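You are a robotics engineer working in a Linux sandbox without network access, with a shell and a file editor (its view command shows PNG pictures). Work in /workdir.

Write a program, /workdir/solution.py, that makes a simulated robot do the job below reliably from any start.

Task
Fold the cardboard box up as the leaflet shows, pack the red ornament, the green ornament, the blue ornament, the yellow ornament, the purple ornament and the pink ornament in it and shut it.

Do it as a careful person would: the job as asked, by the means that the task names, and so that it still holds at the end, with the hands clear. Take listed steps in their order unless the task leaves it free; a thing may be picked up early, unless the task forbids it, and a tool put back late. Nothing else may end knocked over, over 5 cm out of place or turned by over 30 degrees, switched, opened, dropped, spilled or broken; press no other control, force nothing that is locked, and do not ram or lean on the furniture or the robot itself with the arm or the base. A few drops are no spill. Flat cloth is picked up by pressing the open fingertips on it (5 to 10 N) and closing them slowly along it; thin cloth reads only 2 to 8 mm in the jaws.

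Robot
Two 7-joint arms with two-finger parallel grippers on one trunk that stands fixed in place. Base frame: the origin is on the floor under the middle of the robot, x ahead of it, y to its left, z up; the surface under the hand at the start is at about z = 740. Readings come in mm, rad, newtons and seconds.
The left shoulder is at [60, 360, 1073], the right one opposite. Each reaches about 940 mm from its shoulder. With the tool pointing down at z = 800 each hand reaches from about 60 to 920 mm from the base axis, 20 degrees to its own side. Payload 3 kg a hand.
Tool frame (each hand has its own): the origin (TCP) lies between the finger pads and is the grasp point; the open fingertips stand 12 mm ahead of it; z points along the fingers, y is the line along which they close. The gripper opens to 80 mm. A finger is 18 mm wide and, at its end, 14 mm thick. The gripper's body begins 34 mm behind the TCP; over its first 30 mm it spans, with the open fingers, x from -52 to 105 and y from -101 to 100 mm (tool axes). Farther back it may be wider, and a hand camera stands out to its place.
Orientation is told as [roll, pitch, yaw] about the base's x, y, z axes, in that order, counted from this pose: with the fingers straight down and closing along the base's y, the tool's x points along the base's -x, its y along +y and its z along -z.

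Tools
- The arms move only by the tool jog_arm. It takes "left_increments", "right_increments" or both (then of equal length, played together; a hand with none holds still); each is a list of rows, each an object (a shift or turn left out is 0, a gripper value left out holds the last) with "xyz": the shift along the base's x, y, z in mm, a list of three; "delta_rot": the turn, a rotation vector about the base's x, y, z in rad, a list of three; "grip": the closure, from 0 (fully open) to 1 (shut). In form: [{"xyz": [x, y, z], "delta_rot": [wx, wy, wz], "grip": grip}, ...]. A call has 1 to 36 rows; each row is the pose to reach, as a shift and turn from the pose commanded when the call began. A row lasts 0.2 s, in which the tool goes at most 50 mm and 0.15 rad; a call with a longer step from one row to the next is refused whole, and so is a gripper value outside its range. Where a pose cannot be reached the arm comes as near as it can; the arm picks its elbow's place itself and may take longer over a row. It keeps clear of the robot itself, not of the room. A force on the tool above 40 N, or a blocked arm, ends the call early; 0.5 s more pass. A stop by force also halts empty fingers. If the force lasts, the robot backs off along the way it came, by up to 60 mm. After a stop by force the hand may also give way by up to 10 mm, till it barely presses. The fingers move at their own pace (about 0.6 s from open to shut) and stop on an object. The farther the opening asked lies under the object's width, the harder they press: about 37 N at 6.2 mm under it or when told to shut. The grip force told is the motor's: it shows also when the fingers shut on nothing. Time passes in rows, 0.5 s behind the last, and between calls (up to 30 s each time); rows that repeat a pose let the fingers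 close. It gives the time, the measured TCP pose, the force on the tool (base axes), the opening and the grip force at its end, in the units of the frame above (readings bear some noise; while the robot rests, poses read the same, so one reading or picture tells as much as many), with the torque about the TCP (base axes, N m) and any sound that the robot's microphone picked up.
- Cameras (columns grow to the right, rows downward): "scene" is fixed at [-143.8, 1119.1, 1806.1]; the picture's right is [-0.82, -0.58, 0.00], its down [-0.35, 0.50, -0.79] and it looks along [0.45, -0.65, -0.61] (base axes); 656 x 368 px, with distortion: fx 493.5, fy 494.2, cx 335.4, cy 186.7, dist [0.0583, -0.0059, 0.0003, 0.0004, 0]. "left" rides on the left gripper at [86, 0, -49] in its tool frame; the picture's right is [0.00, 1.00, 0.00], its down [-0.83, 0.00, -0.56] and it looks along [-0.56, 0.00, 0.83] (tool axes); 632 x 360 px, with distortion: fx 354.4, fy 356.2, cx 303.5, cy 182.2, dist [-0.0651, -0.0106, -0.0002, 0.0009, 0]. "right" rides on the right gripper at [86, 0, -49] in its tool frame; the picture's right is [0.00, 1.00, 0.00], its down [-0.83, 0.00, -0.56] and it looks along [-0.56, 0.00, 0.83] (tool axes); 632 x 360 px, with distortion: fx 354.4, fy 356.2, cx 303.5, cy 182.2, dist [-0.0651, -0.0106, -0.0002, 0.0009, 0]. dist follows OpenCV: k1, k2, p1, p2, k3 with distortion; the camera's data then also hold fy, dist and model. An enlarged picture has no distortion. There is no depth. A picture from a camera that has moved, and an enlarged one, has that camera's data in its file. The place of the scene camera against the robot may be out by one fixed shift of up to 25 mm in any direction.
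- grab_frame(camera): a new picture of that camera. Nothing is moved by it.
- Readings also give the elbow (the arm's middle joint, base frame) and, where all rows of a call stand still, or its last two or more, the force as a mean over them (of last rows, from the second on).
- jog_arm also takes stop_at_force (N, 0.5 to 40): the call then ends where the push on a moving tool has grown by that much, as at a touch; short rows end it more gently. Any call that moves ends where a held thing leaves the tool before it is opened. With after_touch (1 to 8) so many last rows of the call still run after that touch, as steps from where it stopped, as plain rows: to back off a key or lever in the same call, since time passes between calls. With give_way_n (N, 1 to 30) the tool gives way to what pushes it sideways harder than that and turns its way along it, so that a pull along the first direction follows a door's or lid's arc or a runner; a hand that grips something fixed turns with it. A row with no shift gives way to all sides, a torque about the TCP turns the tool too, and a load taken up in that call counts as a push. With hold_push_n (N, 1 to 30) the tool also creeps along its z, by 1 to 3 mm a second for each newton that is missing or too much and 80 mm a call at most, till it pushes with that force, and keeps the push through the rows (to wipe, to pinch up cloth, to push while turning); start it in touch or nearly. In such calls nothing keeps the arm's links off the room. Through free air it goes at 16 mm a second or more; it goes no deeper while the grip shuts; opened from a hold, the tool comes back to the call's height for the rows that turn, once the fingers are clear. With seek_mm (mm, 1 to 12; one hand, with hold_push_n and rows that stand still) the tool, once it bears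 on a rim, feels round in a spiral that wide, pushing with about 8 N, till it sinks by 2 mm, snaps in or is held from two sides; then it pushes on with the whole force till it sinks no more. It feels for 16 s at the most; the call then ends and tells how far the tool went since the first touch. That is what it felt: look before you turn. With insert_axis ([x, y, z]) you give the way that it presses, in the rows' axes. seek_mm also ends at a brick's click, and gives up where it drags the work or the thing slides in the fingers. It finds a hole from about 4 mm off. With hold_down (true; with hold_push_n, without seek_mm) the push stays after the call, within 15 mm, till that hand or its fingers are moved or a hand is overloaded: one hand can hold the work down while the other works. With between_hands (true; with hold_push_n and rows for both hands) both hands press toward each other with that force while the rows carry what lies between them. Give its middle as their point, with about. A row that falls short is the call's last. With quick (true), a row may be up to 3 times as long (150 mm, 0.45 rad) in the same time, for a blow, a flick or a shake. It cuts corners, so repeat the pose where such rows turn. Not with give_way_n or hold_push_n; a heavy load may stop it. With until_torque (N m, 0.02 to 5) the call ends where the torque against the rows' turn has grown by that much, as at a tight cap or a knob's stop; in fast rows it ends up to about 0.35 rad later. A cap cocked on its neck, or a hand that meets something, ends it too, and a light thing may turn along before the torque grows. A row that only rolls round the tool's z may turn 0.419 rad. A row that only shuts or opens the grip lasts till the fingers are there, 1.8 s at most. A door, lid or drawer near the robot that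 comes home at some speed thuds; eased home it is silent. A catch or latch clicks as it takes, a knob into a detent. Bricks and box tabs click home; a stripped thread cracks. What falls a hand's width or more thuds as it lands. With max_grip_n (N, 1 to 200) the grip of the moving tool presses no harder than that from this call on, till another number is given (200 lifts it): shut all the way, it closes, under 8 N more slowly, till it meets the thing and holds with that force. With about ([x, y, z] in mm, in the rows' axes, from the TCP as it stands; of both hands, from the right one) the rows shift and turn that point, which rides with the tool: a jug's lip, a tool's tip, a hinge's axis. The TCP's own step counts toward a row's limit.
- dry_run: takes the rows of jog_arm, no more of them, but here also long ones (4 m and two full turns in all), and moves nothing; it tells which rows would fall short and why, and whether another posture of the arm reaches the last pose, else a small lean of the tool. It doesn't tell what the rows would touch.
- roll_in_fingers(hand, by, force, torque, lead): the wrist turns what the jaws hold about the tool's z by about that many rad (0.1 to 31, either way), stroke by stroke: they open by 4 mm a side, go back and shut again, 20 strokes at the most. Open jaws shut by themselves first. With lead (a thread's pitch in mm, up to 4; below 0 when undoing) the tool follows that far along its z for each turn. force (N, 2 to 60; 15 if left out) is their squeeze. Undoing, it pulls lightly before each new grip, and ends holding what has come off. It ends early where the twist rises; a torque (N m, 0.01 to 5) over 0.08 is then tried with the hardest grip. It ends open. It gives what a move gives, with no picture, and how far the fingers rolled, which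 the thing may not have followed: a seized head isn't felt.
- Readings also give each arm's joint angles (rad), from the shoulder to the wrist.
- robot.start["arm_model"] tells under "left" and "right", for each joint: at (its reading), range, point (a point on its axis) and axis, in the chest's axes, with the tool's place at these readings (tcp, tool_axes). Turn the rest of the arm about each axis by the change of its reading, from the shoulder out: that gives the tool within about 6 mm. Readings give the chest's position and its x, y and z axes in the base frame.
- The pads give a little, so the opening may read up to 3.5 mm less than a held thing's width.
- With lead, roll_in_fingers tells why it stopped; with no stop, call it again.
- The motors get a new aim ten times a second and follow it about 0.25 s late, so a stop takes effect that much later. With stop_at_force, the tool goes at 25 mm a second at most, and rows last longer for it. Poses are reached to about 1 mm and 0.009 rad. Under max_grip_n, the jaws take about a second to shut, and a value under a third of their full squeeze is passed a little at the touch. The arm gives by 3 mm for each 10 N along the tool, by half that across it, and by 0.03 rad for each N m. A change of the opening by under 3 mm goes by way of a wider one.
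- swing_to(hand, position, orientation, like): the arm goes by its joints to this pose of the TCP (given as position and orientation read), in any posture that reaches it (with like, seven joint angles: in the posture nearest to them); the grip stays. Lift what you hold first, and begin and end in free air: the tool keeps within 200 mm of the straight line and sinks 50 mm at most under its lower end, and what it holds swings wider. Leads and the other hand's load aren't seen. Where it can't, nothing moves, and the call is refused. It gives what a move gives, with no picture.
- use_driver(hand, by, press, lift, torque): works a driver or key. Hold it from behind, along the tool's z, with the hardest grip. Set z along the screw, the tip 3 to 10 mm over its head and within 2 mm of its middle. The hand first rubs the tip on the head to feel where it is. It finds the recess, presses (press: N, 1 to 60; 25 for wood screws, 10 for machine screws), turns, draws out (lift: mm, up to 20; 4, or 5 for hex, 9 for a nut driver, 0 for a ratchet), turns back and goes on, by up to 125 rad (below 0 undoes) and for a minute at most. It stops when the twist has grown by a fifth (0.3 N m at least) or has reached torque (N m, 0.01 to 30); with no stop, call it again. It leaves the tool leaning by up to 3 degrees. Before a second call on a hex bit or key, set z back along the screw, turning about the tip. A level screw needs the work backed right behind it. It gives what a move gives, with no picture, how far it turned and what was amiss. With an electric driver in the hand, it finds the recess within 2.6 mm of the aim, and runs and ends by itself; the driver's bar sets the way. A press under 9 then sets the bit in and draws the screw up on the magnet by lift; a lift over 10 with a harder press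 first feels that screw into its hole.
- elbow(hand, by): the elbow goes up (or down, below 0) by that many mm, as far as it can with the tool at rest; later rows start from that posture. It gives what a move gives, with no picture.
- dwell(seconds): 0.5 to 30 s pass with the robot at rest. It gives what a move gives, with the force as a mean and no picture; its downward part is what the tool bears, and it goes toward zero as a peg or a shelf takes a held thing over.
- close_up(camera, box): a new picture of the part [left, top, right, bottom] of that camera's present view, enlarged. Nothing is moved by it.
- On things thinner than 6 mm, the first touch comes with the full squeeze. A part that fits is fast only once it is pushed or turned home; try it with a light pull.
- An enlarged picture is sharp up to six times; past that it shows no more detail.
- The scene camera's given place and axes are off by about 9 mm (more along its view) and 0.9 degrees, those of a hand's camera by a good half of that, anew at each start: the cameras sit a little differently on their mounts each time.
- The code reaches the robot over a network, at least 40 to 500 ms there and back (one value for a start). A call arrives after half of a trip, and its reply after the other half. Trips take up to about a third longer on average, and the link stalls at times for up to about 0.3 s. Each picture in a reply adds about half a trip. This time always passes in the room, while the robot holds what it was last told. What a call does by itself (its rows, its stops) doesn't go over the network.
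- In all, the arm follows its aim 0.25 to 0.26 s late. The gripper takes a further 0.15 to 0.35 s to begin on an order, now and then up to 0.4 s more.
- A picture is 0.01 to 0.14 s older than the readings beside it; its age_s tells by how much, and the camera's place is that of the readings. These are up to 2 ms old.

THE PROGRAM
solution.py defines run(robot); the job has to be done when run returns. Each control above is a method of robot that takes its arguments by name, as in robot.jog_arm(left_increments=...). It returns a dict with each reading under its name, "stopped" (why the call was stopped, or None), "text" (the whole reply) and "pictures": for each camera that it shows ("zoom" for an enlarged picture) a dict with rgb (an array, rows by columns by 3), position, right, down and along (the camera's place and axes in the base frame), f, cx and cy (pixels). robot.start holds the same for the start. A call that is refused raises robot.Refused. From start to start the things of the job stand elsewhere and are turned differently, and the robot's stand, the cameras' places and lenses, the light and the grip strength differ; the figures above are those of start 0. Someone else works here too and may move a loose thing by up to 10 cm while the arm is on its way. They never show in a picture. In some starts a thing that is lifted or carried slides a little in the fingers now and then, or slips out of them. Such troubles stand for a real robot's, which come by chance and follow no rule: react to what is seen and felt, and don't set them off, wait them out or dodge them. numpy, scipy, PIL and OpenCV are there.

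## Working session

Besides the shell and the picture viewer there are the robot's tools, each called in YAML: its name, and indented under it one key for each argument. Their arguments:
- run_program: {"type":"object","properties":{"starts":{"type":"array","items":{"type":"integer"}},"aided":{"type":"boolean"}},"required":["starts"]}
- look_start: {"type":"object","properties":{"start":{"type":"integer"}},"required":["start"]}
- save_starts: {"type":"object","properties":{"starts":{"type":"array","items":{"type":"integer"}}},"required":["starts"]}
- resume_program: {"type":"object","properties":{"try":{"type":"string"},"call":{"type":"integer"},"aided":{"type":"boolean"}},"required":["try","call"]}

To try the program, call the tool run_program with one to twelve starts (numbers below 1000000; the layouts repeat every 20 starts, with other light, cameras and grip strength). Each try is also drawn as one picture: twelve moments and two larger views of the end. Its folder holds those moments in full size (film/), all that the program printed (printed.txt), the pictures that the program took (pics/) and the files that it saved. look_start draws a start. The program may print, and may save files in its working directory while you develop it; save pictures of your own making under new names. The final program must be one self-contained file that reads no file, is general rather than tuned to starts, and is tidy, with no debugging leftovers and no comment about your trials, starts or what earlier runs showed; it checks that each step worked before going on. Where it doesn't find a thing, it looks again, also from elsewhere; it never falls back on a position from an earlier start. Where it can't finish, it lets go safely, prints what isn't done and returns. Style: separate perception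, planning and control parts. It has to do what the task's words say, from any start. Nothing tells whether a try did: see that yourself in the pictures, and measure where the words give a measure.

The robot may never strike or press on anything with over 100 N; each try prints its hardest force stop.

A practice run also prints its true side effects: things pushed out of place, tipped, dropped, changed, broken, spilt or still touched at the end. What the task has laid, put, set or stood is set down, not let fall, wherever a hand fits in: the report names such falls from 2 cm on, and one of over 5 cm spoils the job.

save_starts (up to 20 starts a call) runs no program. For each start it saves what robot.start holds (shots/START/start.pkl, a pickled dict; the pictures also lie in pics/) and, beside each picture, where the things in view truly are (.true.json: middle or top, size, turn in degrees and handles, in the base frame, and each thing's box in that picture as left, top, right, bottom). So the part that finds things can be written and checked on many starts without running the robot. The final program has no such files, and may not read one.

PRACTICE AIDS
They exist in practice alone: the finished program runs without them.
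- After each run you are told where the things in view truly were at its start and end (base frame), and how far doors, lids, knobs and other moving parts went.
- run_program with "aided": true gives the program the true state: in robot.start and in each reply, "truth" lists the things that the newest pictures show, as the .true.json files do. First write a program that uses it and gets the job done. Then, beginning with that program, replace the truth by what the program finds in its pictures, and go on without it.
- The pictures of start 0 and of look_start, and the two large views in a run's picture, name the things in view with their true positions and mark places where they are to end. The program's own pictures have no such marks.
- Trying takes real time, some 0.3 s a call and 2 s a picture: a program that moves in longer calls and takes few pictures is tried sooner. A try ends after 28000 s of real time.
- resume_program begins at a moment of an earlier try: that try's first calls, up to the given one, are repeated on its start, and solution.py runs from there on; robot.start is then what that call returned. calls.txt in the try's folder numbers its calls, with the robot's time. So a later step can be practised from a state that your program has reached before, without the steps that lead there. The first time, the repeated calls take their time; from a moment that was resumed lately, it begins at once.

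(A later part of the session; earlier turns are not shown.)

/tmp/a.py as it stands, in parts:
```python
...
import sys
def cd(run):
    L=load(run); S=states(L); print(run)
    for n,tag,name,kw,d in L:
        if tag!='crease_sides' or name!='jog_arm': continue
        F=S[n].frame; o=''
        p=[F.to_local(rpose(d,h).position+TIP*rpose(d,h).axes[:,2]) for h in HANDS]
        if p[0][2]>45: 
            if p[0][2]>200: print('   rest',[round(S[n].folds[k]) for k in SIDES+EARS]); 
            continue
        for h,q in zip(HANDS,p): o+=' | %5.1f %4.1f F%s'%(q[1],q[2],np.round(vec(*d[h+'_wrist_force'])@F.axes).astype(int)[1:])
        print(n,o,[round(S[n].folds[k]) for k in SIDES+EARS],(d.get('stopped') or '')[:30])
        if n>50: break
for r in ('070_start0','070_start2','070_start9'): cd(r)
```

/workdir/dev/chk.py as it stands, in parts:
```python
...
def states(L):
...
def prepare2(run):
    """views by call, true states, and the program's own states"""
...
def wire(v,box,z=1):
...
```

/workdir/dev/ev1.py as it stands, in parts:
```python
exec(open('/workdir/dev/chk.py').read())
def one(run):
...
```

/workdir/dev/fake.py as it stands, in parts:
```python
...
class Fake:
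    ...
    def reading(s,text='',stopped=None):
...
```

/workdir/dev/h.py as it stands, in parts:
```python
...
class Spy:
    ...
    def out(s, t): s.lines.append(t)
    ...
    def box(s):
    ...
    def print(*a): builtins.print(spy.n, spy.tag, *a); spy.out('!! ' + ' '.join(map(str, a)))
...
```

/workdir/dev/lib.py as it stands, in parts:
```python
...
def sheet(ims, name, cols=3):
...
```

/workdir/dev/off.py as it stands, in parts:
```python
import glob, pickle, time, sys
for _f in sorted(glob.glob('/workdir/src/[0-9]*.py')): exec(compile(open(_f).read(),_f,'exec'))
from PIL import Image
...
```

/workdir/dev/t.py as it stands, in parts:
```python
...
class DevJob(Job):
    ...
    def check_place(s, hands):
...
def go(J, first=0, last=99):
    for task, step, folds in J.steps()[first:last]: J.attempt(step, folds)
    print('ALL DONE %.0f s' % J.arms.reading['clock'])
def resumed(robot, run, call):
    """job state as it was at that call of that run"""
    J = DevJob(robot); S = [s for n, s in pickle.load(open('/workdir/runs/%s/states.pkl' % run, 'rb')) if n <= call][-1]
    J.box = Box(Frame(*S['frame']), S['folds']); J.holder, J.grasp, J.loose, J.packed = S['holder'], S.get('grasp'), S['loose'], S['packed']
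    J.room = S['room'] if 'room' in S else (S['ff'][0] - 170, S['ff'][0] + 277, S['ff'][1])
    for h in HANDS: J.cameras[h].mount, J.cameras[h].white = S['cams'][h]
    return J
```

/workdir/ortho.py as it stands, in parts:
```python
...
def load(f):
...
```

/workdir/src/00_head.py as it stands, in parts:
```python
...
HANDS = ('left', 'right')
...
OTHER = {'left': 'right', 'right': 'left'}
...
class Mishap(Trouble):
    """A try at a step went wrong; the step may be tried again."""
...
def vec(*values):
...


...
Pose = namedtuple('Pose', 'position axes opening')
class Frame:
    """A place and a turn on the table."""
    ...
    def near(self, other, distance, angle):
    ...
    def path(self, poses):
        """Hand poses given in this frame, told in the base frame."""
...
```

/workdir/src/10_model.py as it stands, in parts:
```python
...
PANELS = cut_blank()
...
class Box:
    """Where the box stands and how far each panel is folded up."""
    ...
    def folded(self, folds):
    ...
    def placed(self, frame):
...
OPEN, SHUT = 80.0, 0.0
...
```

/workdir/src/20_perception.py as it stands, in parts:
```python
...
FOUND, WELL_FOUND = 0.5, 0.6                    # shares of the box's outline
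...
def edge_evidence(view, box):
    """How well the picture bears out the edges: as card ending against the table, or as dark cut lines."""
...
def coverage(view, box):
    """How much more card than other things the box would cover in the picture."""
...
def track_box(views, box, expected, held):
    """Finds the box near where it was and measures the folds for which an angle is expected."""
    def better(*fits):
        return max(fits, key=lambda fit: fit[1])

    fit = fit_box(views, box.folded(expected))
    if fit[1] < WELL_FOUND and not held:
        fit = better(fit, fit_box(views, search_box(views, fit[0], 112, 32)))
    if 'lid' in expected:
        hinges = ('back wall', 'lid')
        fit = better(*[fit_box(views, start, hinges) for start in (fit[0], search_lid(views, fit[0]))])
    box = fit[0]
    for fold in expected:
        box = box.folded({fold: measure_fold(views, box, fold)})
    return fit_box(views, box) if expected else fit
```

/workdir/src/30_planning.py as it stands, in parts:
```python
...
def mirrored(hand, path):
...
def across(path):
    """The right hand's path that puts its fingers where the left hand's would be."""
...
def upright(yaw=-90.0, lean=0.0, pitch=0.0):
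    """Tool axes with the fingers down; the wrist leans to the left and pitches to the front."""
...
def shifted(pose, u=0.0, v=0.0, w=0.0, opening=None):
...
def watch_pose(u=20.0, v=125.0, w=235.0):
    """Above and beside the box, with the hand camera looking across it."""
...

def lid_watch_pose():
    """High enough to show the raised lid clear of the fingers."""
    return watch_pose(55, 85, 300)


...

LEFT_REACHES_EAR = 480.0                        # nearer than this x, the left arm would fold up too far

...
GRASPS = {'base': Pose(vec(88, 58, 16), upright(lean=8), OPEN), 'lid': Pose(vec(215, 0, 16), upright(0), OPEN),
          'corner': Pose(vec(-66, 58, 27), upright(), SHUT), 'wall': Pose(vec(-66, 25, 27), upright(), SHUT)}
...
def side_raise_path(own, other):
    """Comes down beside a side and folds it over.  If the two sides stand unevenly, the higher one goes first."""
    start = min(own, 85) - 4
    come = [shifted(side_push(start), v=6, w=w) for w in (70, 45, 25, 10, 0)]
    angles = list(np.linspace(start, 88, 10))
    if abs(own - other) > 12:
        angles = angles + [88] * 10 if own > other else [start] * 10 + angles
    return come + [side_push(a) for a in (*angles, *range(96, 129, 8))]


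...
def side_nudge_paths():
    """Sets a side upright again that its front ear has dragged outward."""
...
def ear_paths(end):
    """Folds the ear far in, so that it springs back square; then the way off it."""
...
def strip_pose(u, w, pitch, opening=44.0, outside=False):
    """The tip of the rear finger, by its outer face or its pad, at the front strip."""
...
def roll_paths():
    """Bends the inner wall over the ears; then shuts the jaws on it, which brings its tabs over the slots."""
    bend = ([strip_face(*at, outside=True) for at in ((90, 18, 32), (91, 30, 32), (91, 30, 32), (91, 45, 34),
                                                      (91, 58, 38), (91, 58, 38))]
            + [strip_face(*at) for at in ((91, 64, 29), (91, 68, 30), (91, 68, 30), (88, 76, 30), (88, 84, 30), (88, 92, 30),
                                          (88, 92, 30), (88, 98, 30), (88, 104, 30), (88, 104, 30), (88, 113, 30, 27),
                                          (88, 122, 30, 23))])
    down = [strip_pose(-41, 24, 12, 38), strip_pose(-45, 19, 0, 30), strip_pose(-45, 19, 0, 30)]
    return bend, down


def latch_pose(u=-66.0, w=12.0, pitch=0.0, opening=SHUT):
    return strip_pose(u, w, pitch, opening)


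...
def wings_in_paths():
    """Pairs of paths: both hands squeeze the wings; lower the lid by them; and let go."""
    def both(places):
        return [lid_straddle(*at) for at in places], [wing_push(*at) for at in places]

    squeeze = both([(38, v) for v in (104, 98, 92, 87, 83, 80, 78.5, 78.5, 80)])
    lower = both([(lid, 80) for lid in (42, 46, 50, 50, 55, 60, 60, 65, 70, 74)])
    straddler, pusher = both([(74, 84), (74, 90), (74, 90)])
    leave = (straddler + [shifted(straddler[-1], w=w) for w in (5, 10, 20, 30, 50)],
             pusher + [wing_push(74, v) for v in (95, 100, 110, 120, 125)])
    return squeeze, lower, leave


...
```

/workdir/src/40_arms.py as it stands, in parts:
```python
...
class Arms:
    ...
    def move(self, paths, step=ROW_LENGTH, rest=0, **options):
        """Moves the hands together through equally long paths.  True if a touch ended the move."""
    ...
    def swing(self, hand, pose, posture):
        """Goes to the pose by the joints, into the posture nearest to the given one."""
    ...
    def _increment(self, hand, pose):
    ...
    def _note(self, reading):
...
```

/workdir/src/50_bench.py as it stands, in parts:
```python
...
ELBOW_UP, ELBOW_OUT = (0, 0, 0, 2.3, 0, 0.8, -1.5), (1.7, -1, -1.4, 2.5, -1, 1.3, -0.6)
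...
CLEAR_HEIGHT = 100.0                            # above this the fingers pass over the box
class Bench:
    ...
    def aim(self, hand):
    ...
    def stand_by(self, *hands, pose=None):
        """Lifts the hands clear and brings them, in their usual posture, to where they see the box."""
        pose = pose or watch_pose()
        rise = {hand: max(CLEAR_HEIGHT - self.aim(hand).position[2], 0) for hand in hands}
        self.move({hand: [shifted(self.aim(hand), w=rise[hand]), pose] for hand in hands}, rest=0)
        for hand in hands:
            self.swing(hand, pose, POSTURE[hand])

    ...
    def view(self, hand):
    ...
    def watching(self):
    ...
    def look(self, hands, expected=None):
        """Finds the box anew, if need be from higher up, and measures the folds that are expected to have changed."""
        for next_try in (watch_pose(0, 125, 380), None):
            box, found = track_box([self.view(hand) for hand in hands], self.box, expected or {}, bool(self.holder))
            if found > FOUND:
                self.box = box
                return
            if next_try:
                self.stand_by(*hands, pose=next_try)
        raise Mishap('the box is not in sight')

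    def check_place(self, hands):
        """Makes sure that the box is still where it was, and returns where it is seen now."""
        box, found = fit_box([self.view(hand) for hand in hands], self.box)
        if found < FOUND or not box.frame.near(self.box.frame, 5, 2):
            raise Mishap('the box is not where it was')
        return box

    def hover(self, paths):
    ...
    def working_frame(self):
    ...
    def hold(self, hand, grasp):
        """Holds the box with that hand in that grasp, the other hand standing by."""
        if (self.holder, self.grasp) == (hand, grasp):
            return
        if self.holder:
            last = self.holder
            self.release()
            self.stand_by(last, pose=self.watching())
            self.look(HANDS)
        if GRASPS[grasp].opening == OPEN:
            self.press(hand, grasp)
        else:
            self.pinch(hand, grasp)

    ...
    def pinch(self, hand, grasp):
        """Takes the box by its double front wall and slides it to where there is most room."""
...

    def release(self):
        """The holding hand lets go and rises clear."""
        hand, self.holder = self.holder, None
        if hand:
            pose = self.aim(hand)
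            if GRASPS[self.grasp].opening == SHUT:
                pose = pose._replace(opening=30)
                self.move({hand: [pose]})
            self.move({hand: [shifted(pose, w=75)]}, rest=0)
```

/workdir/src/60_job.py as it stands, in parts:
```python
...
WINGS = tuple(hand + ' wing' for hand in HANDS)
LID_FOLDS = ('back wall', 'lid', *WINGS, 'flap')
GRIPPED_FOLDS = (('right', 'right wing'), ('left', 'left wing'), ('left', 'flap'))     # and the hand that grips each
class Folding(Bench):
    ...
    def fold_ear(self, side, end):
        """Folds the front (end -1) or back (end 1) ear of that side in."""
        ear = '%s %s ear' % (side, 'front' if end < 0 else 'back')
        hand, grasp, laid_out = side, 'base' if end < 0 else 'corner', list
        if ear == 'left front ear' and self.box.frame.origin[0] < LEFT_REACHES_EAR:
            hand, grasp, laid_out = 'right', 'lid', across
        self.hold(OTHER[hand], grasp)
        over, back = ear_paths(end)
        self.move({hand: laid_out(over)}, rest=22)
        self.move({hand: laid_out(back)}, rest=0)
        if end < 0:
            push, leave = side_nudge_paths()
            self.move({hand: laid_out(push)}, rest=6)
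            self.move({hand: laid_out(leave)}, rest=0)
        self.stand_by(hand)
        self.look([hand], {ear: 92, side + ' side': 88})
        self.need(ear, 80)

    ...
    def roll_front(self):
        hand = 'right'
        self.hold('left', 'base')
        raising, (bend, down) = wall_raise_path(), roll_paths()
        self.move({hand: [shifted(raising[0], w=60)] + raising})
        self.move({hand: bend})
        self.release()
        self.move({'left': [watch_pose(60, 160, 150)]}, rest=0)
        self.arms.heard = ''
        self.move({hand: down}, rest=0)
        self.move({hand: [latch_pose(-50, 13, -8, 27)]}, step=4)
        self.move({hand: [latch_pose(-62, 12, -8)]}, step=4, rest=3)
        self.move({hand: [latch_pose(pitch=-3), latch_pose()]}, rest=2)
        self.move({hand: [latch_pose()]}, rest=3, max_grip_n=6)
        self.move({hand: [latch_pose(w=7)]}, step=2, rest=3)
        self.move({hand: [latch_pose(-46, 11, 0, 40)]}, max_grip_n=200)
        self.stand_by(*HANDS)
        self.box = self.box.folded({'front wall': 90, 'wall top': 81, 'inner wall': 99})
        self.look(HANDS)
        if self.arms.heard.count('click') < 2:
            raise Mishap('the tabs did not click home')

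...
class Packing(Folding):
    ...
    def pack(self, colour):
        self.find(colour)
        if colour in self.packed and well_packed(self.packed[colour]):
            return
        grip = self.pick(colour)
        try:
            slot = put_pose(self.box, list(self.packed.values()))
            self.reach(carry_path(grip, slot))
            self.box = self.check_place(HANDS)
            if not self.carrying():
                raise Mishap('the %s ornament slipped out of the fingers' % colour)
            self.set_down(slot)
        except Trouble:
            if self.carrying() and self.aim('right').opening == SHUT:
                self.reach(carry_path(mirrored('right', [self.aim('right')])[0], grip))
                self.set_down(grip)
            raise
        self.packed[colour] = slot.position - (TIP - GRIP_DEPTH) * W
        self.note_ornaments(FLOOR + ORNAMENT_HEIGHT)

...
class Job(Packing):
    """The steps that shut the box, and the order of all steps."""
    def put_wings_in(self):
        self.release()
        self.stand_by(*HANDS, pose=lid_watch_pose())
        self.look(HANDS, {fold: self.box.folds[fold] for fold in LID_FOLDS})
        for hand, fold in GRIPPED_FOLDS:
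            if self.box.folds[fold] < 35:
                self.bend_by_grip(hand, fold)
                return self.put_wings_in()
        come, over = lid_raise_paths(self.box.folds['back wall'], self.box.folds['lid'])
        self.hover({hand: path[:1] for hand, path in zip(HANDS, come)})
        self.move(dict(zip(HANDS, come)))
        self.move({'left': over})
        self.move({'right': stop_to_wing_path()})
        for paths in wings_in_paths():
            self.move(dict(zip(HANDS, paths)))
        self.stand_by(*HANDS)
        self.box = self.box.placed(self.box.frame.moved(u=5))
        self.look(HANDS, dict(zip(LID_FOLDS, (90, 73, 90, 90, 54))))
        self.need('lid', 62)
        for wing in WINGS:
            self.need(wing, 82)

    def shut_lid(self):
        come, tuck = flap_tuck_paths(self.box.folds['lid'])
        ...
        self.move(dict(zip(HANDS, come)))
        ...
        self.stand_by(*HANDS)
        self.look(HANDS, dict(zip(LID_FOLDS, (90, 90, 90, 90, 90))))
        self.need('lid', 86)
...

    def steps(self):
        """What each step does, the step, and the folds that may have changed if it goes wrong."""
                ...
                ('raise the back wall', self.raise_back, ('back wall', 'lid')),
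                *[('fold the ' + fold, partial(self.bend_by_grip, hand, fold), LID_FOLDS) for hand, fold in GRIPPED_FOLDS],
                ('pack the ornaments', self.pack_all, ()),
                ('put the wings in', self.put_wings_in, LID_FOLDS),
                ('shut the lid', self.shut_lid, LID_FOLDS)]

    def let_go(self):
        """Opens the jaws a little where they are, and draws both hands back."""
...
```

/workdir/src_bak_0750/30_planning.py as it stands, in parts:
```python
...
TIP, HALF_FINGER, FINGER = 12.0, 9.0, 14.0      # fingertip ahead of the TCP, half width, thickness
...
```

```bash
cd /workdir && sed -i "s/^for r in .*/cd('070_start7')/; s/if n>50: break/if n>75: break/" /tmp/a.py && timeout 100 python3 /tmp/a.py; grep -v "check" runs/070_start7/dev.txt | cut -c1-190 | head -30
```

```text
070_start7
32  |  97.2 27.1 F[3 0] | -58.8 29.3 F[-4  6] [90, 137, 0, 0, -2, -2] 
33  |  94.6 24.8 F[4 2] | -54.4 27.1 F[-4  6] [96, 141, 0, 0, -8, -9] 
34  |  91.3 22.0 F[5 3] | -52.6 25.3 F[-6  9] [107, 145, 0, 0, -17, -18] 
35  |  88.5 19.3 F[5 5] | -50.3 22.9 F[-7 11] [117, 148, 0, 0, -26, -27] 
36  |  85.6 15.9 F[4 5] | -48.4 21.1 F[-10  15] [131, 152, 0, 0, -37, -38] 
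37  |  84.4 14.1 F[ 4 13] | -46.4 17.3 F[-5 14] [137, 158, -3, -3, -60, -61] 
38  |  84.1 13.9 F[ 3 12] | -45.7 15.6 F[-4 10] [138, 161, -5, -5, -72, -73] 
39  |  84.1 13.9 F[ 3 11] | -45.6 15.5 F[-2  9] [138, 161, -5, -6, -73, -74] 
   rest [80, 95, -5, -1, -38, -38]
   rest [80, 95, -1, -1, -38, -38]
54  |  81.1 27.1 F[2 1] | -73.9 27.3 F[-1  1] [122, 132, -1, -1, -38, -38] 
55  |  77.9 24.8 F[2 2] | -70.5 24.9 F[-1  1] [130, 140, -1, -1, -38, -38] 
56  |  75.0 22.4 F[4 4] | -67.8 21.5 F[-2  1] [138, 147, -3, -3, -38, -38] 
57  |  73.2 20.6 F[7 9] | -66.1 19.0 F[-5  4] [142, 152, -11, -11, -46, -46] 
58  |  71.7 18.9 F[ 8 15] | -64.2 15.5 F[-8  7] [146, 158, -21, -21, -64, -64] 
59  |  70.7 17.1 F[10 21] | -63.7 13.8 F[-9  9] [150, 161, -32, -32, -74, -74] 
60  |  70.0 15.9 F[ 8 17] | -63.6 13.7 F[-8 10] [153, 161, -42, -43, -75, -75] 
61  |  69.1 14.7 F[ 4 14] | -63.6 13.7 F[-8 10] [156, 161, -55, -55, -75, -75] 
   rest [91, 96, -25, -26, -42, -42]
   rest [91, 96, -25, -26, -42, -42]
76  |  78.1 27.5 F[1 2] | -77.3 27.2 F[-1  1] [126, 129, -25, -26, -42, -42] 
== survey
== square_up
 18   28s look lr  found 0.99 err [-0.1  0.5] 0.1
== lift_sides
 28   47s look lr ls 26/26 rs 19/26 found 0.81 err [-0.4  0.3] 0.2
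== crease_sides
 45   77s look lr ls 79/80 rs 77/95 lfe -1/-5? lbe 0/-1 rfe -42/-38 rbe -38/-38 found 0.82 err [-0.3  0. ] -0.2
!! Try 1: the left side stands at 79 degrees.
 50   87s look lr ls 80/80 rs 96/95 lfe 0/-1 lbe -1/-1 rfe -38/-38 rbe -39/-38 found 0.89 err [-0.4  0.3] -0.2
 67  123s look lr ls 91/91 rs 71/96 lfe -24/-25 lbe -26/-26 rfe -41/-42 rbe -32/-42 found 0.85 err [-0.4  0.4] 0.0
!! Try 2: the right side stands at 71 degrees.
 72  132s look lr ls 91/91 rs 96/96 lfe -24/-25 lbe -26/-26 rfe -41/-42 rbe -42/-42 found 0.88 err [-0.5  0.5] 0.0
 89  166s look lr ls 96/95 rs 95/96 lfe -37/-38 lbe -38/-38 rfe -41/-42 rbe -41/-42 found 0.88 err [-0.7 -0.2] -0.1
== fold_ear left -1
  # 97 right hand out of reach, approached as far as the arm can: row 1 (row 1: the arm would meet the other arm; short by 26.0 mm and 0.017 rad)
!! Try 1: the arm was stopped: a place is out of reach.
103  196s look lr lfe -36/-38 found 0.88 err [-0.7  0.2] -0.1
  # 111 right hand out of reach, approached as far as the arm can: row 1 (row 1: the arm would meet the other arm; short by 24.0 mm and 0.017 rad)
!! Try 2: the arm was stopped: a place is out of reach.
117  223s look lr lfe -37/-38 found 0.88 err [-0.7 -0.2] -0.0
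  # 125 right hand out of reach, approached as far as the arm can: row 1 (row 1: the arm would meet the other arm; short by 23.0 mm and 0.017 rad)
!! Try 3: the arm was stopped: a place is out of reach.
131  250s look lr lfe -36/-38 found 0.87 err [-0.6  0.2] 0.0
  # 139 right hand out of reach, approached as far as the arm can: row 1 (row 1: the arm would meet the other arm; short by 25.0 mm and 0.017 rad)
!! Try 4: the arm was stopped: a place is out of reach.
  # 140 stopped in row 2 (left hand): the force on the tool passed its limit at 40 N (the readings are from after the stop); the commanded pose is now the measured one
!! Try 5: the arm was stopped: stopped in row 2 (left hand): the force on the tool passed its limit at 40 N (the readings are from after the stop); the commanded pose is now the measured one
!! TROUBLE it went wrong 5 times
```

```bash
cd /workdir && cat dev/d5.py | head -40; cat dev/kin.py; cat dev/fake.py; for r in 0 2 3 4 7 9; do python3 -c "
import pickle;S=pickle.load(open('runs/070_start$r/states.pkl','rb'));print($r,[round(float(x)) for x in S[-1][1]['room']],[round(float(x)) for x in S[3][1]['frame']])"; done
```

```text
def main(robot):
    A = Arms(robot)
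    def q(): return np.round(A.reading['left_joint angles'], 2)
    for y, z, like in ((210, 790, POSTURE['left']), (280, 790, POSTURE['left']), (210, 790, (1.7,-1.4,-1.6,2.6,-1.5,1.4,-.3)), (280, 790, (.11,.27,-.03,2.51,-2.78,-.38,1.32))):
        A.swing('left', Pose(vec(400, y, z + 30), upright(), OPEN), like)
        robot.out('swing %s' % q())
        for x in range(400, 270, -10):
            try: A.move({'left': [Pose(vec(x, y, z), upright(), SHUT)]}, rest=0)
            except Mishap as m: print(x, m); break
            robot.out('%d %d %s %.1f' % (x, y, q(), A.reading['clock']))
        A.move({'left': [Pose(vec(400, y, 850), upright(), SHUT)]})
"""offline arm kinematics (dev only)"""
import numpy as np, pickle, math
from scipy.spatial.transform import Rotation as Rot
AM=pickle.load(open('/workdir/shots/0/start.pkl','rb'))['arm_model']
def rodr(a,t):
    K=np.array([[0,-a[2],a[1]],[a[2],0,-a[0]],[-a[1],a[0],0]]); return np.eye(3)+math.sin(t)*K+(1-math.cos(t))*K@K
class Arm:
    def __init__(s,h):
        m=AM[h]; s.q0=np.array(m['at']); s.ax=[np.array(a)/np.linalg.norm(a) for a in m['axis']]; s.pt=np.array(m['point'])+[0,0,1073]
        s.tcp=np.array(m['tcp'])+[0,0,1073]; s.R=np.array(m['tool_axes']).T; s.lo,s.hi=np.array(m['range']).T
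    def fk(s,q):
        R=np.eye(3); t=np.zeros(3); A=[]; P=[]
        for a,p,d in zip(s.ax,s.pt,q-s.q0):
            A.append(R@a); P.append(R@p+t); Q=rodr(a,d); t=t+R@(p-Q@p); R=R@Q
        p=R@s.tcp+t; A=np.array(A); P=np.array(P)
        return p,R@s.R,np.vstack([np.cross(A,p-P).T/1000,A.T]),P
    def step(s,q,p,R,k=0.,qn=None,w=None,it=12):
        q=q.copy(); w=np.ones(7) if w is None else w
        for i in range(it):
            p1,R1,J,P=s.fk(q); e=np.r_[(p-p1)/1000,Rot.from_matrix(R@R1.T).as_rotvec()]
            if i and np.abs(e).max()<1e-4: break
            free=w.copy()
            for _ in range(3):
                Jw=J*free; Ji=Jw.T@np.linalg.inv(Jw@J.T+1e-5*np.eye(6)); dq=Ji@e
                if k and i==0: dq+=(np.eye(7)-Ji@J)@(k*(qn-q)*(free>0))
                bad=((q+dq<s.lo)|(q+dq>s.hi))&(free>0)
                if not bad.any(): break
                free[bad]=0
            q=np.clip(q+dq*min(1,.3/max(1e-9,np.abs(dq).max())),s.lo,s.hi)
        return q,np.abs(e).max()
ARM={h:Arm(h) for h in ('left','right')}
"""offline kinematic stand-in (dev only)"""
exec(open('/workdir/dev/off.py').read()); exec(open('/workdir/dev/kin.py').read())
ST=pickle.load(open('/workdir/shots/0/start.pkl','rb'))
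class Fake:
    class Refused(Exception): pass
    def __init__(s):
        s.start=ST; s.q={h:np.array(ST[h+'_joint angles']) for h in HANDS}; s.cmd={h:rpose(ST,h) for h in HANDS}; s.t=0; s.tag=''; s.worst={}; s.trace=[]; s.boxes=[]; s.calls=0
    def note(s,h,err):
        a=ARM[h]; m=np.minimum(s.q[h]-a.lo,a.hi-s.q[h]); k=m.argmin(); w=s.worst.setdefault((s.tag,h[0]),[9,0,0])
        if m[k]<w[0]: w[:2]=round(float(m[k]),2),int(k+1)
        w[2]=max(w[2],round(float(err)*1000,1))
    def reading(s,text='',stopped=None):
        r={'clock':s.t,'text':text+'\nheard: click, click','stopped':stopped}
        for h in HANDS:
            c=s.cmd[h]; r[h+'_position']=list(c.position); r[h+'_orientation']=list(Rotation.from_matrix(c.axes@TOOL_DOWN.T).as_euler('xyz')); r[h+'_opening']=max(c.opening,5); r[h+'_wrist_force']=[0,0,0]
        return r
    def jog_arm(s,left_increments=None,right_increments=None,**o):
        base=dict(s.cmd); R={'left':left_increments,'right':right_increments}; R={h:r for h,r in R.items() if r}; s.calls+=1
        for k in range(len(next(iter(R.values())))):
            for h,rows in R.items():
                r=rows[k]; p=Pose(base[h].position+r['xyz'],Rotation.from_rotvec(r['delta_rot']).as_matrix()@base[h].axes,80*(1-r['grip']))
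                assert np.linalg.norm(p.position-s.cmd[h].position)<=50 and np.linalg.norm(rotation_between(p,s.cmd[h]))<=.15
                s.cmd[h]=p; s.q[h],e=ARM[h].step(s.q[h],p.position,p.axes); s.note(h,e)
            s.t+=.2; s.trace.append((s.tag,dict(s.cmd),dict(s.q))); s.boxes.append(s.job.box)
        s.t+=.8
        return s.reading('as much as was asked','touch') if 'stop_at_force' in o and not (o['stop_at_force']==4 and s.tag.startswith('pack')) else s.reading()
    def swing_to(s,hand,position,orientation,like):
        p=Pose(vec(*position),Rotation.from_euler('xyz',orientation).as_matrix()@TOOL_DOWN,s.cmd[hand].opening)
        s.q[hand],e=ARM[hand].step(np.array(like,float),p.position,p.axes,it=40); s.cmd[hand]=p; s.note(hand,e); s.t+=1.8; s.calls+=1
        return s.reading()
class FakeJob(Job):
    def view(s,hand): pass
    def look(s,hands,expected=None): s.box=s.box.folded(expected or {})
    def check_place(s,hands): return s.box
    def carrying(s): return True
    def note_ornaments(s,level=22):
        for c,p in s.world.items():
            if c not in s.packed: s.loose[c]=p
        if s.done: s.packed=dict(s.done)
        if len(s.packed)==6: s.done=dict(s.packed)
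def trial(near,far,y,xo,yo=-52,first=1):
    F=Fake(); J=FakeJob(F); J.room=near,far,y; x=J.working_frame().origin[0]; J.box=Box(Frame(x+20,y,12)); J.done=None; F.job=J
    J.world={c:vec(xo+76*(k%3-1),yo-76*(k//3),762) for k,c in enumerate(COLOURS)}
    J.stand_by(*HANDS)
    for task,step,folds in J.steps()[first:]: F.tag=task; step()
    print(x,y,'t',round(F.t),'calls',F.calls,{k:v for k,v in F.worst.items() if v[0]<.12 or v[2]>.5})
    return F
0 [313, 783, 147] [501, 145, 1]
2 [213, 677, 147] [402, 148, 1]
3 [314, 790, 150] [502, 150, 0]
4 [213, 689, 161] [410, 162, 1]
7 [263, 735, 158] [461, 155, 0]
9 [261, 735, 154] [454, 156, 1]
```

```bash
cd /workdir && cat > dev/d5.py <<'E'
def main(robot):
    J = Job(robot); A = J.arms
    def dry(hand, path):
        rows = [A._increment(hand, p) for p in J.box.frame.path(mirrored(hand, path))]
        r = robot.r.dry_run(**{hand + '_increments': rows}); return ' | '.join(r['text'].split('\n'))[:330]
    over, back = ear_paths(-1); push, leave = side_nudge_paths()
    for x, y in ((400, 148), (412, 161), (450, 150)):
        J.box = Box(Frame(x, y, 0))
        for name, pose, up in (('lid', GRASPS['lid'], 0), ('lid+elbow', GRASPS['lid'], 200), ('lean', Pose(vec(215, 0, 16), upright(0, 0, -12), OPEN), 0),
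                           ('left', Pose(vec(205, 50, 16), upright(0, 0, -5), OPEN), 0), ('right', Pose(vec(205, -50, 16), upright(0, 0, -5), OPEN), 0)):
            J.stand_by('right')
            J.swing('left', watch_pose(120), ELBOW_UP)
            J.move({'left': [shifted(pose, w=60), shifted(pose, w=12)]})
            if up: A._note(robot.elbow(hand='left', by=up))
            robot.out('== %d %d %s elbow %s' % (x, y, name, A.reading['left_elbow']))
            ready = Pose(vec(-110, 100, 110), upright(), SHUT)
            robot.out('  ' + dry('right', [ready] + across(over + back + push + leave)))
            J.move({'left': [shifted(pose, w=100), watch_pose(120)]})
E
./mk2 dev/d5.py; python3 - <<'E'
exec(open('/workdir/dev/off.py').read())
over, back = ear_paths(-1); push, leave = side_nudge_paths()
P=across(over+back+push+leave); print(len(P))
for p in mirrored('right',P)[:6]: print(p.position,p.axes[:,0],p.axes[:,2])
E
```

```text
33
[-50.   133.04  83.8 ] [ 0.   -0.99  0.12] [ 0.   -0.12 -0.99]
[-65.   133.04  43.8 ] [ 0.   -0.99  0.12] [ 0.   -0.12 -0.99]
[-85.   133.04  28.8 ] [ 0.   -0.99  0.12] [ 0.   -0.12 -0.99]
[-110.    133.04   23.8 ] [ 0.   -0.99  0.12] [ 0.   -0.12 -0.99]
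[-110.    123.6    23.51] [ 0.   -0.99  0.15] [ 0.   -0.15 -0.99]
[-110.    112.45   23.32] [ 0.   -0.99  0.17] [ 0.   -0.17 -0.99]
```

run_program:
  starts: [0]

```text
start 0: the program ran to its end; ended at 172 s after 93 calls; force stops 0; side effects: none; picture: runs/071_start0/film.png
truly, at the start (base frame, mm): cardboard box middle [513.0, 139.0, 741.0], turned -89.0 degrees; red ornament middle [434.0, -52.0, 754.0], turned -90.0 degrees; cardboard box inside top [515.0, 139.0, 743.0], turned -89.0 degrees; green ornament middle [434.0, -128.0, 754.0], turned -73.0 degrees; blue ornament middle [510.0, -52.0, 754.0], turned -56.0 degrees; yellow ornament middle [510.0, -128.0, 754.0], turned -39.0 degrees; purple ornament middle [586.0, -52.0, 754.0], turned -22.0 degrees; pink ornament middle [586.0, -128.0, 754.0], turned -5.0 degrees; cardboard box left side middle [512.0, 245.0, 741.0], turned to 0.0 degrees (shut 90.0, open 0.0); cardboard box left front ear middle [422.0, 244.0, 741.0], turned to 0.0 degrees (shut 90.0, open 0.0); cardboard box left back ear middle [600.0, 246.0, 741.0], turned to 0.0 degrees (shut 90.0, open 0.0); blue t-shirt middle [477.0, -310.0, 766.0]; cardboard box front wall middle [424.0, 138.0, 741.0], turned to -0.0 degrees (shut 90.0, open 0.0); cardboard box back wall middle [602.0, 140.0, 741.0], turned to -0.0 degrees (shut 90.0, open 0.0); cardboard box wall top middle [402.0, 138.0, 741.0], turned to -0.0 degrees (shut 90.0, open 0.0); folded red t-shirt middle [713.0, -272.0, 770.0], turned -89.0 degrees
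truly, at the end (base frame, mm): cardboard box middle [513.0, 139.0, 741.0], turned -89.0 degrees; red ornament middle [434.0, -52.0, 754.0], turned -90.0 degrees; cardboard box inside top [515.0, 139.0, 743.0], turned -89.0 degrees; blue ornament middle [510.0, -52.0, 754.0], turned -56.0 degrees; purple ornament middle [586.0, -52.0, 754.0], turned -22.0 degrees; pink ornament middle [586.0, -128.0, 754.0], turned -5.0 degrees; cardboard box right side middle [514.0, 33.0, 741.0], turned to 0.0 degrees (shut 90.0, open 0.0); cardboard box right front ear middle [424.0, 32.0, 741.0], turned to 0.0 degrees (shut 90.0, open 0.0); cardboard box left back ear middle [600.0, 246.0, 741.0], turned to 0.0 degrees (shut 90.0, open 0.0); cardboard box left side middle [512.0, 245.0, 741.0], turned to 0.0 degrees (shut 90.0, open 0.0); drying board middle [510.0, -90.0, 743.0], turned -90.0 degrees; cardboard box front wall middle [424.0, 138.0, 741.0], turned to -0.0 degrees (shut 90.0, open 0.0); cardboard box left lid wing middle [687.0, 237.0, 741.0], turned to 0.0 degrees (shut 90.0, open 0.0); cardboard box wall top middle [402.0, 138.0, 741.0], turned to -0.0 degrees (shut 90.0, open 0.0); cardboard box right back ear middle [602.0, 34.0, 741.0], turned to 0.0 degrees (shut 90.0, open 0.0); cardboard box back wall middle [602.0, 140.0, 741.0], turned to -0.0 degrees (shut 90.0, open 0.0)
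truly, parts that move: cardboard box left side turns from 90 (shut) to 0 (open) degrees: 0 at the start, 0 to 0 on the way, 0 at the end; cardboard box left front ear turns from 90 (shut) to 0 (open) degrees: 0 at the start, 0 to 0 on the way, 0 at the end; cardboard box left back ear turns from 90 (shut) to 0 (open) degrees: 0 at the start, 0 to 0 on the way, 0 at the end; cardboard box front wall turns from 90 (shut) to 0 (open) degrees: -0 at the start, -0 to -0 on the way, -0 at the end; cardboard box back wall turns from 90 (shut) to 0 (open) degrees: -0 at the start, -0 to -0 on the way, -0 at the end; cardboard box wall top turns from 90 (shut) to 0 (open) degrees: -0 at the start, -0 to -0 on the way, -0 at the end; cardboard box right front ear turns from 90 (shut) to 0 (open) degrees: 0 at the start, 0 to 0 on the way, 0 at the end; cardboard box right side turns from 90 (shut) to 0 (open) degrees: 0 at the start, 0 to 0 on the way, 0 at the end
```

```bash
cd /workdir && cut -c1-330 runs/071_start0/dev.txt
```

```text
== 400 148 lid elbow [298.3, 266.5, 1275.3]
  every row is in reach
  # 10 left hand out of reach, approached as far as the arm can: row 1
== 400 148 lid+elbow elbow [295.1, 267.3, 1276.9]
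  every row is in reach
== 400 148 lean elbow [311.0, 269.9, 1261.8]
  every row is in reach
== 400 148 left elbow [294.0, 290.0, 1283.7]
  every row is in reach
== 400 148 right elbow [334.4, 339.6, 1247.7]
  every row is in reach
== 412 161 lid elbow [303.6, 268.0, 1273.1]
  every row is in reach
  # 36 left hand out of reach, approached as far as the arm can: row 1
== 412 161 lid+elbow elbow [301.8, 269.6, 1273.8]
  every row is in reach
== 412 161 lean elbow [314.1, 277.6, 1260.1]
  every row is in reach
== 412 161 left elbow [300.9, 295.0, 1280.6]
  every row is in reach
== 412 161 right elbow [357.4, 421.3, 1184.9]
  every row is in reach
== 450 150 lid elbow [321.2, 271.9, 1254.2]
  every row is in reach
  # 62 left hand out of reach, approached as far as the arm can: row 1
== 450 150 lid+elbow elbow [324.6, 275.9, 1253.0]
  every row is in reach
== 450 150 lean elbow [334.0, 281.6, 1230.5]
  every row is in reach
== 450 150 left elbow [321.9, 297.4, 1257.7]
  every row is in reach
== 450 150 right elbow [358.3, 357.5, 1205.6]
  every row is in reach
```

```bash
cd /workdir && python3 - <<'E'
import re
def sub(f,a,b):
    s=open(f).read(); assert s.count(a)==1,(f,a,s.count(a)); open(f,'w').write(s.replace(a,b))
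P,B,J,V='src/30_planning.py','src/50_bench.py','src/60_job.py','src/20_perception.py'
sub(P,"LEFT_REACHES_EAR = 480.0 ","LEFT_REACHES_EAR = 448.0 ")
sub(P,'''    start = min(own, 85) - 4
''','''    uneven = abs(own - other) > 12
    start = min(own, 85 if uneven else other, 85) - 4
''')
sub(P,"    if abs(own - other) > 12:\n","    if uneven:\n")
sub(P,'''def lid_watch_pose():''','''def low_pass_pose():
    """From here a hand can reach across under the other arm."""
    return Pose(vec(-110, 100, 110), upright(), SHUT)


def lid_watch_pose():''')
sub(P,"down = [strip_pose(-41, 24, 12, 38), strip_pose(-45, 19, 0, 30), strip_pose(-45, 19, 0, 30)]",
      "down = [strip_pose(-42, 25, 12, 38), strip_pose(-47, 20.5, 0, 30), strip_pose(-47, 20.5, 0, 30)]")
sub(P,"def latch_pose(u=-66.0, w=12.0,","def latch_pose(u=-66.0, w=16.0,")
sub(P,"(104, 98, 92, 87, 83, 80, 78.5, 78.5, 80)])","(104, 98, 92, 87, 83, 80, 78, 76, 76, 77)])")
sub(P,"lower = both([(lid, 80) for lid in (42, 46, 50, 50, 55, 60, 60, 65, 70, 74)])","lower = both([(42, 77), (46, 77), (50, 77), (55, 78), (60, 79), (65, 80), (70, 80), (74, 80)])")
sub(B,'''        rise = {hand: max(CLEAR_HEIGHT - self.aim(hand).position[2], 0) for hand in hands}
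        self.move({hand: [shifted(self.aim(hand), w=rise[hand]), pose] for hand in hands}, rest=0)
''','''        paths = {}
        for hand in hands:
            u, v, w = self.aim(hand).position
            back = [low_pass_pose()] if v < -30 and u < 0 else []
            paths[hand] = [shifted(self.aim(hand), w=max(CLEAR_HEIGHT - w, 0)), *back, pose]
        self.move(paths, rest=0)
''')
sub(J,'''        self.hold(OTHER[hand], grasp)
        over, back = ear_paths(end)
''','''        self.hold(OTHER[hand], grasp)
        if hand != side:
            self.move({hand: [low_pass_pose()]}, rest=0)
        over, back = ear_paths(end)
''')
sub(J,'''        self.move({hand: [latch_pose(-50, 13, -8, 27)]}, step=4)
        self.move({hand: [latch_pose(-62, 12, -8)]}, step=4, rest=3)
        self.move({hand: [latch_pose(pitch=-3), latch_pose()]}, rest=2)
        self.move({hand: [latch_pose()]}, rest=3, max_grip_n=6)
        self.move({hand: [latch_pose(w=7)]}, step=2, rest=3)
        self.move({hand: [latch_pose(-46, 11, 0, 40)]}, max_grip_n=200)
''','''        self.move({hand: [latch_pose(-52, 17, -8, 27)]}, step=4)
        self.move({hand: [latch_pose(-62, pitch=-8)]}, step=4, rest=3)
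        self.move({hand: [latch_pose(pitch=-3), latch_pose()]}, rest=2)
        for grip, w, rocking in ((6, 9, 0), (10, 5, 0), (16, 2, 4)):        # the jaws slide down and take the inner wall along
            if self.arms.heard.count('click') < 2:
                self.move({hand: [self.aim(hand)]}, rest=3, max_grip_n=grip)
                self.move({hand: [latch_pose(w=w, pitch=pitch) for pitch in (0, rocking, -rocking, 0)]}, step=2)
        self.move({hand: [latch_pose(-46, self.pose(hand).position[2] - TIP + 1, 0, 40)]}, max_grip_n=200)
''')
sub(J,'''        for paths in wings_in_paths():
            self.move(dict(zip(HANDS, paths)))
''','''        squeeze, lower, leave = (dict(zip(HANDS, paths)) for paths in wings_in_paths())
        self.move(squeeze)
        if self.move(lower, stop_at_force=15):
            raise Mishap('a wing did not go in')
        self.move(leave)
''')
sub(J,'''        self.release()
        self.stand_by(*HANDS, pose=self.watching())

    def attempt''','''        if self.holder:
            self.stand_by(OTHER[self.holder], pose=self.watching())
        self.release()
        self.stand_by(*HANDS, pose=self.watching())

    def attempt''')
sub(J,'''        self.release()
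        self.stand_by('left', pose=watch_pose(20, 180, 300))
        self.stand_by('right', pose=lid_watch_pose())
        self.look(HANDS)
        for colour''','''        self.leave_in_place()
        self.stand_by('left', pose=watch_pose(20, 180, 300))
        for colour''')
sub(J,'''        self.release()
        self.stand_by(*HANDS, pose=lid_watch_pose())
        self.look(HANDS, {fold: self.box.folds[fold] for fold in LID_FOLDS})
        for hand, fold''','''        self.leave_in_place(LID_FOLDS)
        for hand, fold''')
sub(B,'''    def release(self):''','''    def leave_in_place(self, folds=()):
        """Lets the box stand free where there is most room, and measures those folds."""
        self.release()
        self.stand_by(*HANDS, pose=lid_watch_pose())
        self.look(HANDS, {fold: self.box.folds[fold] for fold in folds})
        if not self.box.frame.near(self.working_frame(), 25, 8):
            self.pinch('left', 'corner')
            self.release()
            self.stand_by('left', pose=lid_watch_pose())
            self.look(HANDS)

    def release(self):''')
sub(V,'''    for fold in expected:
        box =''','''    carriers = [fold for fold in expected if any(PANELS[other].parent == fold for other in expected)]
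    for fold in [*expected, *carriers]:
        box =''')
sub('dev/t.py','''    for task, step, folds in J.steps()[first:last]: J.attempt(step, folds)
''','''    try:
        for task, step, folds in J.steps()[first:last]: J.attempt(step, folds)
    except Trouble as e:
        print('TROUBLE', e); J.let_go(); return
''')
E
cat > dev/d3.py <<'E'
RESUME = ('070_start3', 304, 15)
def main(robot):
    if robot.start['clock'] > 1: go(resumed(robot, *RESUME[:2]), RESUME[2])
    else: go(DevJob(robot))
E
cat > /tmp/a.py <<'E'
exec(open('/workdir/dev/chk.py').read())
L,Vs,S,E=prepare2('070_start3')
print([ (n,Vs[n].hand) for n in Vs if 320<n<335])
ims=[]
for n in (330,331):
    v=Vs[n]; t=S[n].folded({'back wall':46}); ims+=[wire(v,t),wire(v,E[331])]
sheet(ims,cols=2)
V2=[Vs[330],Vs[331]]; b=E[331]
print(b.folds)
for a in range(39,110,6): 
    s=b.folded({'flap':a}); print(a,[ (round(edge_evidence(v,s),1),round(coverage(v,s),1)) for v in V2])
E
timeout 200 python3 /tmp/a.py
```

```text
[(325, 'left'), (326, 'right'), (330, 'left'), (331, 'right'), (333, 'left'), (334, 'right')]
{'base': 0.0, 'front wall': np.float64(90.44844130961125), 'wall top': np.float64(53.549428577545804), 'inner wall': np.float64(98.9581084149608), 'back wall': np.float64(46.40911216137164), 'lid': np.float64(19.11069436814773), 'flap': np.float64(93.70473979726924), 'left side': np.float64(91.06419377563532), 'left front ear': np.float64(88.10623393842553), 'left back ear': np.float64(101.38792545185984), 'left tab': 0.0, 'left wing': np.float64(52.31746715349943), 'right side': np.float64(87.99872274872762), 'right front ear': np.float64(90.0), 'right back ear': np.float64(102.59191488687775), 'right tab': 0.0, 'right wing': np.float64(59.3028768495987)}
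39 [(np.float64(105.1), np.float32(265.5)), (np.float64(80.6), np.float32(291.4))]
45 [(np.float64(110.8), np.float32(271.0)), (np.float64(82.4), np.float32(298.4))]
51 [(np.float64(161.4), np.float32(275.2)), (np.float64(137.7), np.float32(304.1))]
57 [(np.float64(154.1), np.float32(274.8)), (np.float64(140.8), np.float32(304.4))]
63 [(np.float64(165.6), np.float32(274.1)), (np.float64(134.7), np.float32(303.4))]
69 [(np.float64(192.6), np.float32(274.1)), (np.float64(166.6), np.float32(303.9))]
75 [(np.float64(192.0), np.float32(274.5)), (np.float64(169.9), np.float32(303.9))]
81 [(np.float64(190.7), np.float32(274.4)), (np.float64(169.4), np.float32(304.4))]
87 [(np.float64(194.8), np.float32(275.3)), (np.float64(175.0), np.float32(304.4))]
93 [(np.float64(197.5), np.float32(275.4)), (np.float64(175.7), np.float32(305.3))]
99 [(np.float64(198.0), np.float32(275.4)), (np.float64(175.4), np.float32(305.3))]
105 [(np.float64(197.9), np.float32(275.4)), (np.float64(174.7), np.float32(305.3))]
```

View /workdir/m.png

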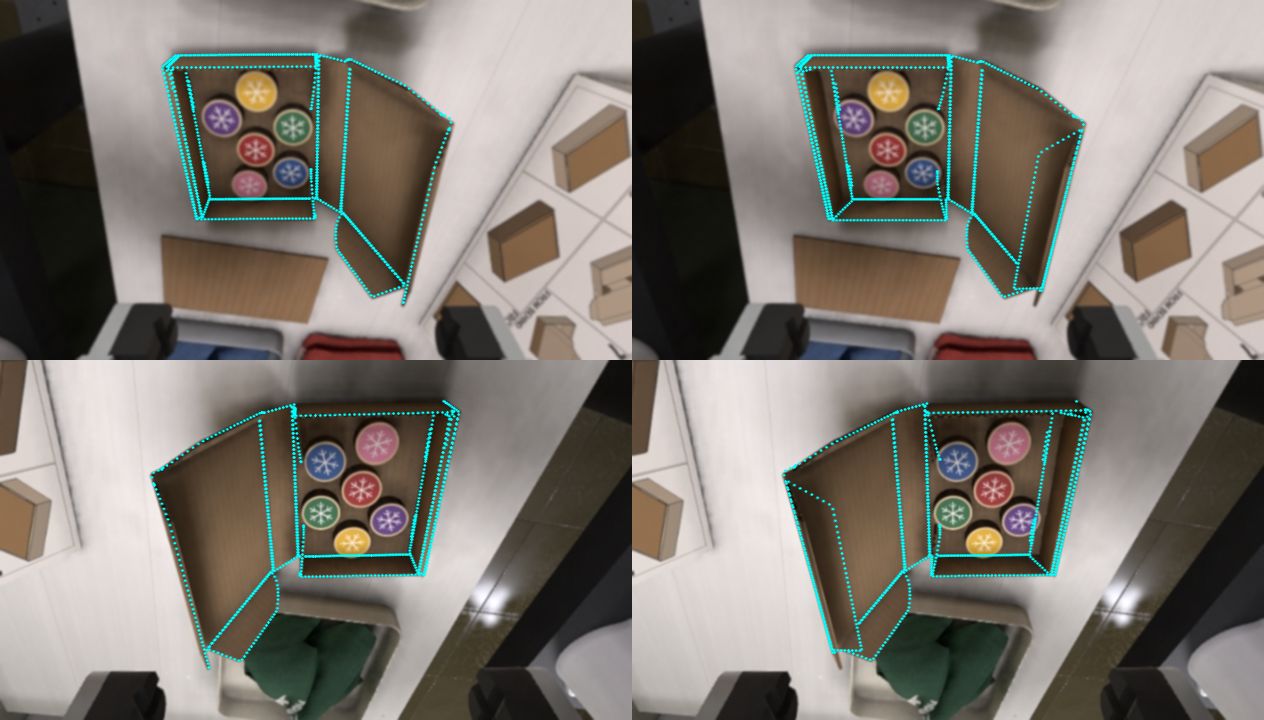

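```bash
cd /workdir && cat > dev/sub.py <<'E'
def sub(f,a,b):
    s=open(f).read(); assert s.count(a)==1,(f,a,s.count(a)); open(f,'w').write(s.replace(a,b))
H,M,V,R,O,P,A,B,J=['/workdir/src/'+n+'.py' for n in '00_head 10_model 20_perception 22_room 24_ornaments 30_planning 40_arms 50_bench 60_job'.split()]
E
python3 - <<'E'
exec(open('/workdir/dev/sub.py').read())
sub(B,'''        for next_try in (watch_pose(0, 125, 380), None):
            box, found = track_box([self.view(hand) for hand in hands], self.box, expected or {}, bool(self.holder))
            if found > FOUND:
                self.box = box
''','''        expected = expected or {}
        for next_try in (watch_pose(0, 125, 380), None):
            box, found = track_box([self.view(hand) for hand in hands], self.box, expected, bool(self.holder))
            if found > FOUND:
                self.box = self.box.placed(box.frame).folded({fold: box.folds[fold] for fold in expected})
''')
sub(B,"and returns where it is seen now.","and returns the frame in which it is seen now.")
sub(B,'''            raise Mishap('the box is not where it was')
        return box
''','''            raise Mishap('the box is not where it was')
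        return box.frame
''')
sub(J,"self.box = self.check_place(HANDS)","self.box = self.box.placed(self.check_place(HANDS))")
sub(J,"LID_FOLDS = ('back wall', 'lid', *WINGS, 'flap')","LID_FOLDS = ('back wall', 'lid', *WINGS)")
sub(J,"partial(self.bend_by_grip, hand, fold), LID_FOLDS)","partial(self.bend_by_grip, hand, fold), ('back wall', 'lid', fold))")
sub(J,"dict(zip(LID_FOLDS, (90, 73, 90, 90, 54)))","dict(zip(LID_FOLDS, (90, 73, 88, 88)))")
sub(J,"dict(zip(LID_FOLDS, (90, 90, 90, 90, 90)))","dict.fromkeys((*LID_FOLDS, 'flap'), 90)")
sub(J,"('shut the lid', self.shut_lid, LID_FOLDS)","('shut the lid', self.shut_lid, (*LID_FOLDS, 'flap'))")
sub('/workdir/dev/t.py',"    J.room =","    if J.box.folds['inner wall'] > 80: J.box = J.box.folded({'front wall': 90, 'wall top': 81, 'inner wall': 99})\n    J.room =")
E
./mk2 dev/t.py dev/d3.py
```

```text
(no output)
```

resume_program:
  try: "070_start3"
  call: 304
  aided: true

```text
start 3: the program ran to its end; ended at 722 s after 107 calls; force stops 0; side effects: none; picture: runs/072_start3/film.png
truly, at the start (base frame, mm): cardboard box middle [524.0, 150.0, 741.0], turned -96.0 degrees; red ornament middle [423.0, -48.0, 754.0], turned -90.0 degrees; cardboard box inside top [525.0, 150.0, 743.0], turned -96.0 degrees; green ornament middle [423.0, -124.0, 754.0], turned -73.0 degrees; blue ornament middle [499.0, -48.0, 754.0], turned -56.0 degrees; yellow ornament middle [499.0, -124.0, 754.0], turned -39.0 degrees; purple ornament middle [575.0, -48.0, 754.0], turned -22.0 degrees; pink ornament middle [575.0, -124.0, 754.0], turned -5.0 degrees; blue t-shirt middle [477.0, -310.0, 766.0]; grey tray middle [468.0, -310.0, 760.0], turned 90.0 degrees; drying board middle [499.0, -86.0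, 743.0], turned -90.0 degrees; folded red t-shirt middle [713.0, -272.0, 770.0], turned -89.0 degrees; folded red t-shirt middle [707.0, -268.0, 750.0], turned -91.0 degrees; cardboard box left side middle [536.0, 256.0, 741.0], turned to 0.0 degrees (shut 90.0, open 0.0); cardboard box left back ear middle [623.0, 245.0, 741.0], turned to 0.0 degrees (shut 90.0, open 0.0); cardboard box back wall middle [612.0, 140.0, 741.0], turned to 0.0 degrees (shut 90.0, open 0.0)
truly, at the end (base frame, mm): cardboard box middle [613.0, 153.0, 741.0], turned -85.0 degrees; red ornament middle [604.0, 146.0, 751.0], turned -150.0 degrees; cardboard box inside top [615.0, 153.0, 743.0], turned -85.0 degrees; green ornament middle [646.0, 175.0, 751.0], turned -83.0 degrees; blue ornament middle [636.0, 118.0, 751.0], turned -141.0 degrees; yellow ornament middle [606.0, 210.0, 751.0], turned 10.0 degrees; purple ornament middle [573.0, 179.0, 751.0], turned -67.0 degrees; pink ornament middle [598.0, 96.0, 751.0], turned 22.0 degrees; cardboard box lid flap middle [662.0, 156.0, 906.0], turned to 40.9 degrees (shut 90.0, open 0.0); cardboard box right lid wing middle [684.0, 69.0, 834.0], turned to 60.6 degrees (shut 90.0, open 0.0); cardboard box left lid wing middle [671.0, 249.0, 835.0], turned to 51.1 degrees (shut 90.0, open 0.0); cardboard box lid middle [690.0, 159.0, 835.0], turned to 50.9 degrees (shut 90.0, open 0.0); cardboard box right back ear middle [684.0, 93.0, 761.0], turned to 88.8 degrees (shut 90.0, open 0.0); cardboard box left back ear middle [674.0, 222.0, 761.0], turned to 88.1 degrees (shut 90.0, open 0.0); cardboard box right side middle [620.0, 66.0, 761.0], turned to 89.0 degrees (shut 90.0, open 0.0); cardboard box left side middle [606.0, 239.0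, 761.0], turned to 88.3 degrees (shut 90.0, open 0.0)
truly, parts that move: cardboard box left side turns from 90 (shut) to 0 (open) degrees: 0 at the start, 0 to 160.1 on the way, 88.3 at the end; cardboard box left back ear turns from 90 (shut) to 0 (open) degrees: 0 at the start, -69.4 to 164.1 on the way, 88.1 at the end; cardboard box back wall turns from 90 (shut) to 0 (open) degrees: 0 at the start, 0 to 90.8 on the way, 59.7 at the end; cardboard box right back ear turns from 90 (shut) to 0 (open) degrees: 0 at the start, -52.3 to 164.4 on the way, 88.8 at the end; cardboard box right side turns from 90 (shut) to 0 (open) degrees: 0 at the start, 0 to 155.2 on the way, 89 at the end; cardboard box right lid wing turns from 90 (shut) to 0 (open) degrees: 0 at the start, -0.1 to 109.5 on the way, 60.6 at the end; cardboard box left front ear turns from 90 (shut) to 0 (open) degrees: -0 at the start, -69.1 to 155.2 on the way, 89.5 at the end; cardboard box right front ear turns from 90 (shut) to 0 (open) degrees: -0 at the start, -51.8 to 159.1 on the way, 89.5 at the end
32 shut_lid Try 1: the lid stands at 86 degrees.
50 shut_lid Try 2: the lid stands at 69 degrees.
68 shut_lid Try 3: the lid stands at 65 degrees.
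86 shut_lid Try 4: the lid stands at 64 degrees.
104 shut_lid Try 5: the flap stands at -2 degrees.
104 shut_lid TROUBLE it went wrong 5 times
```

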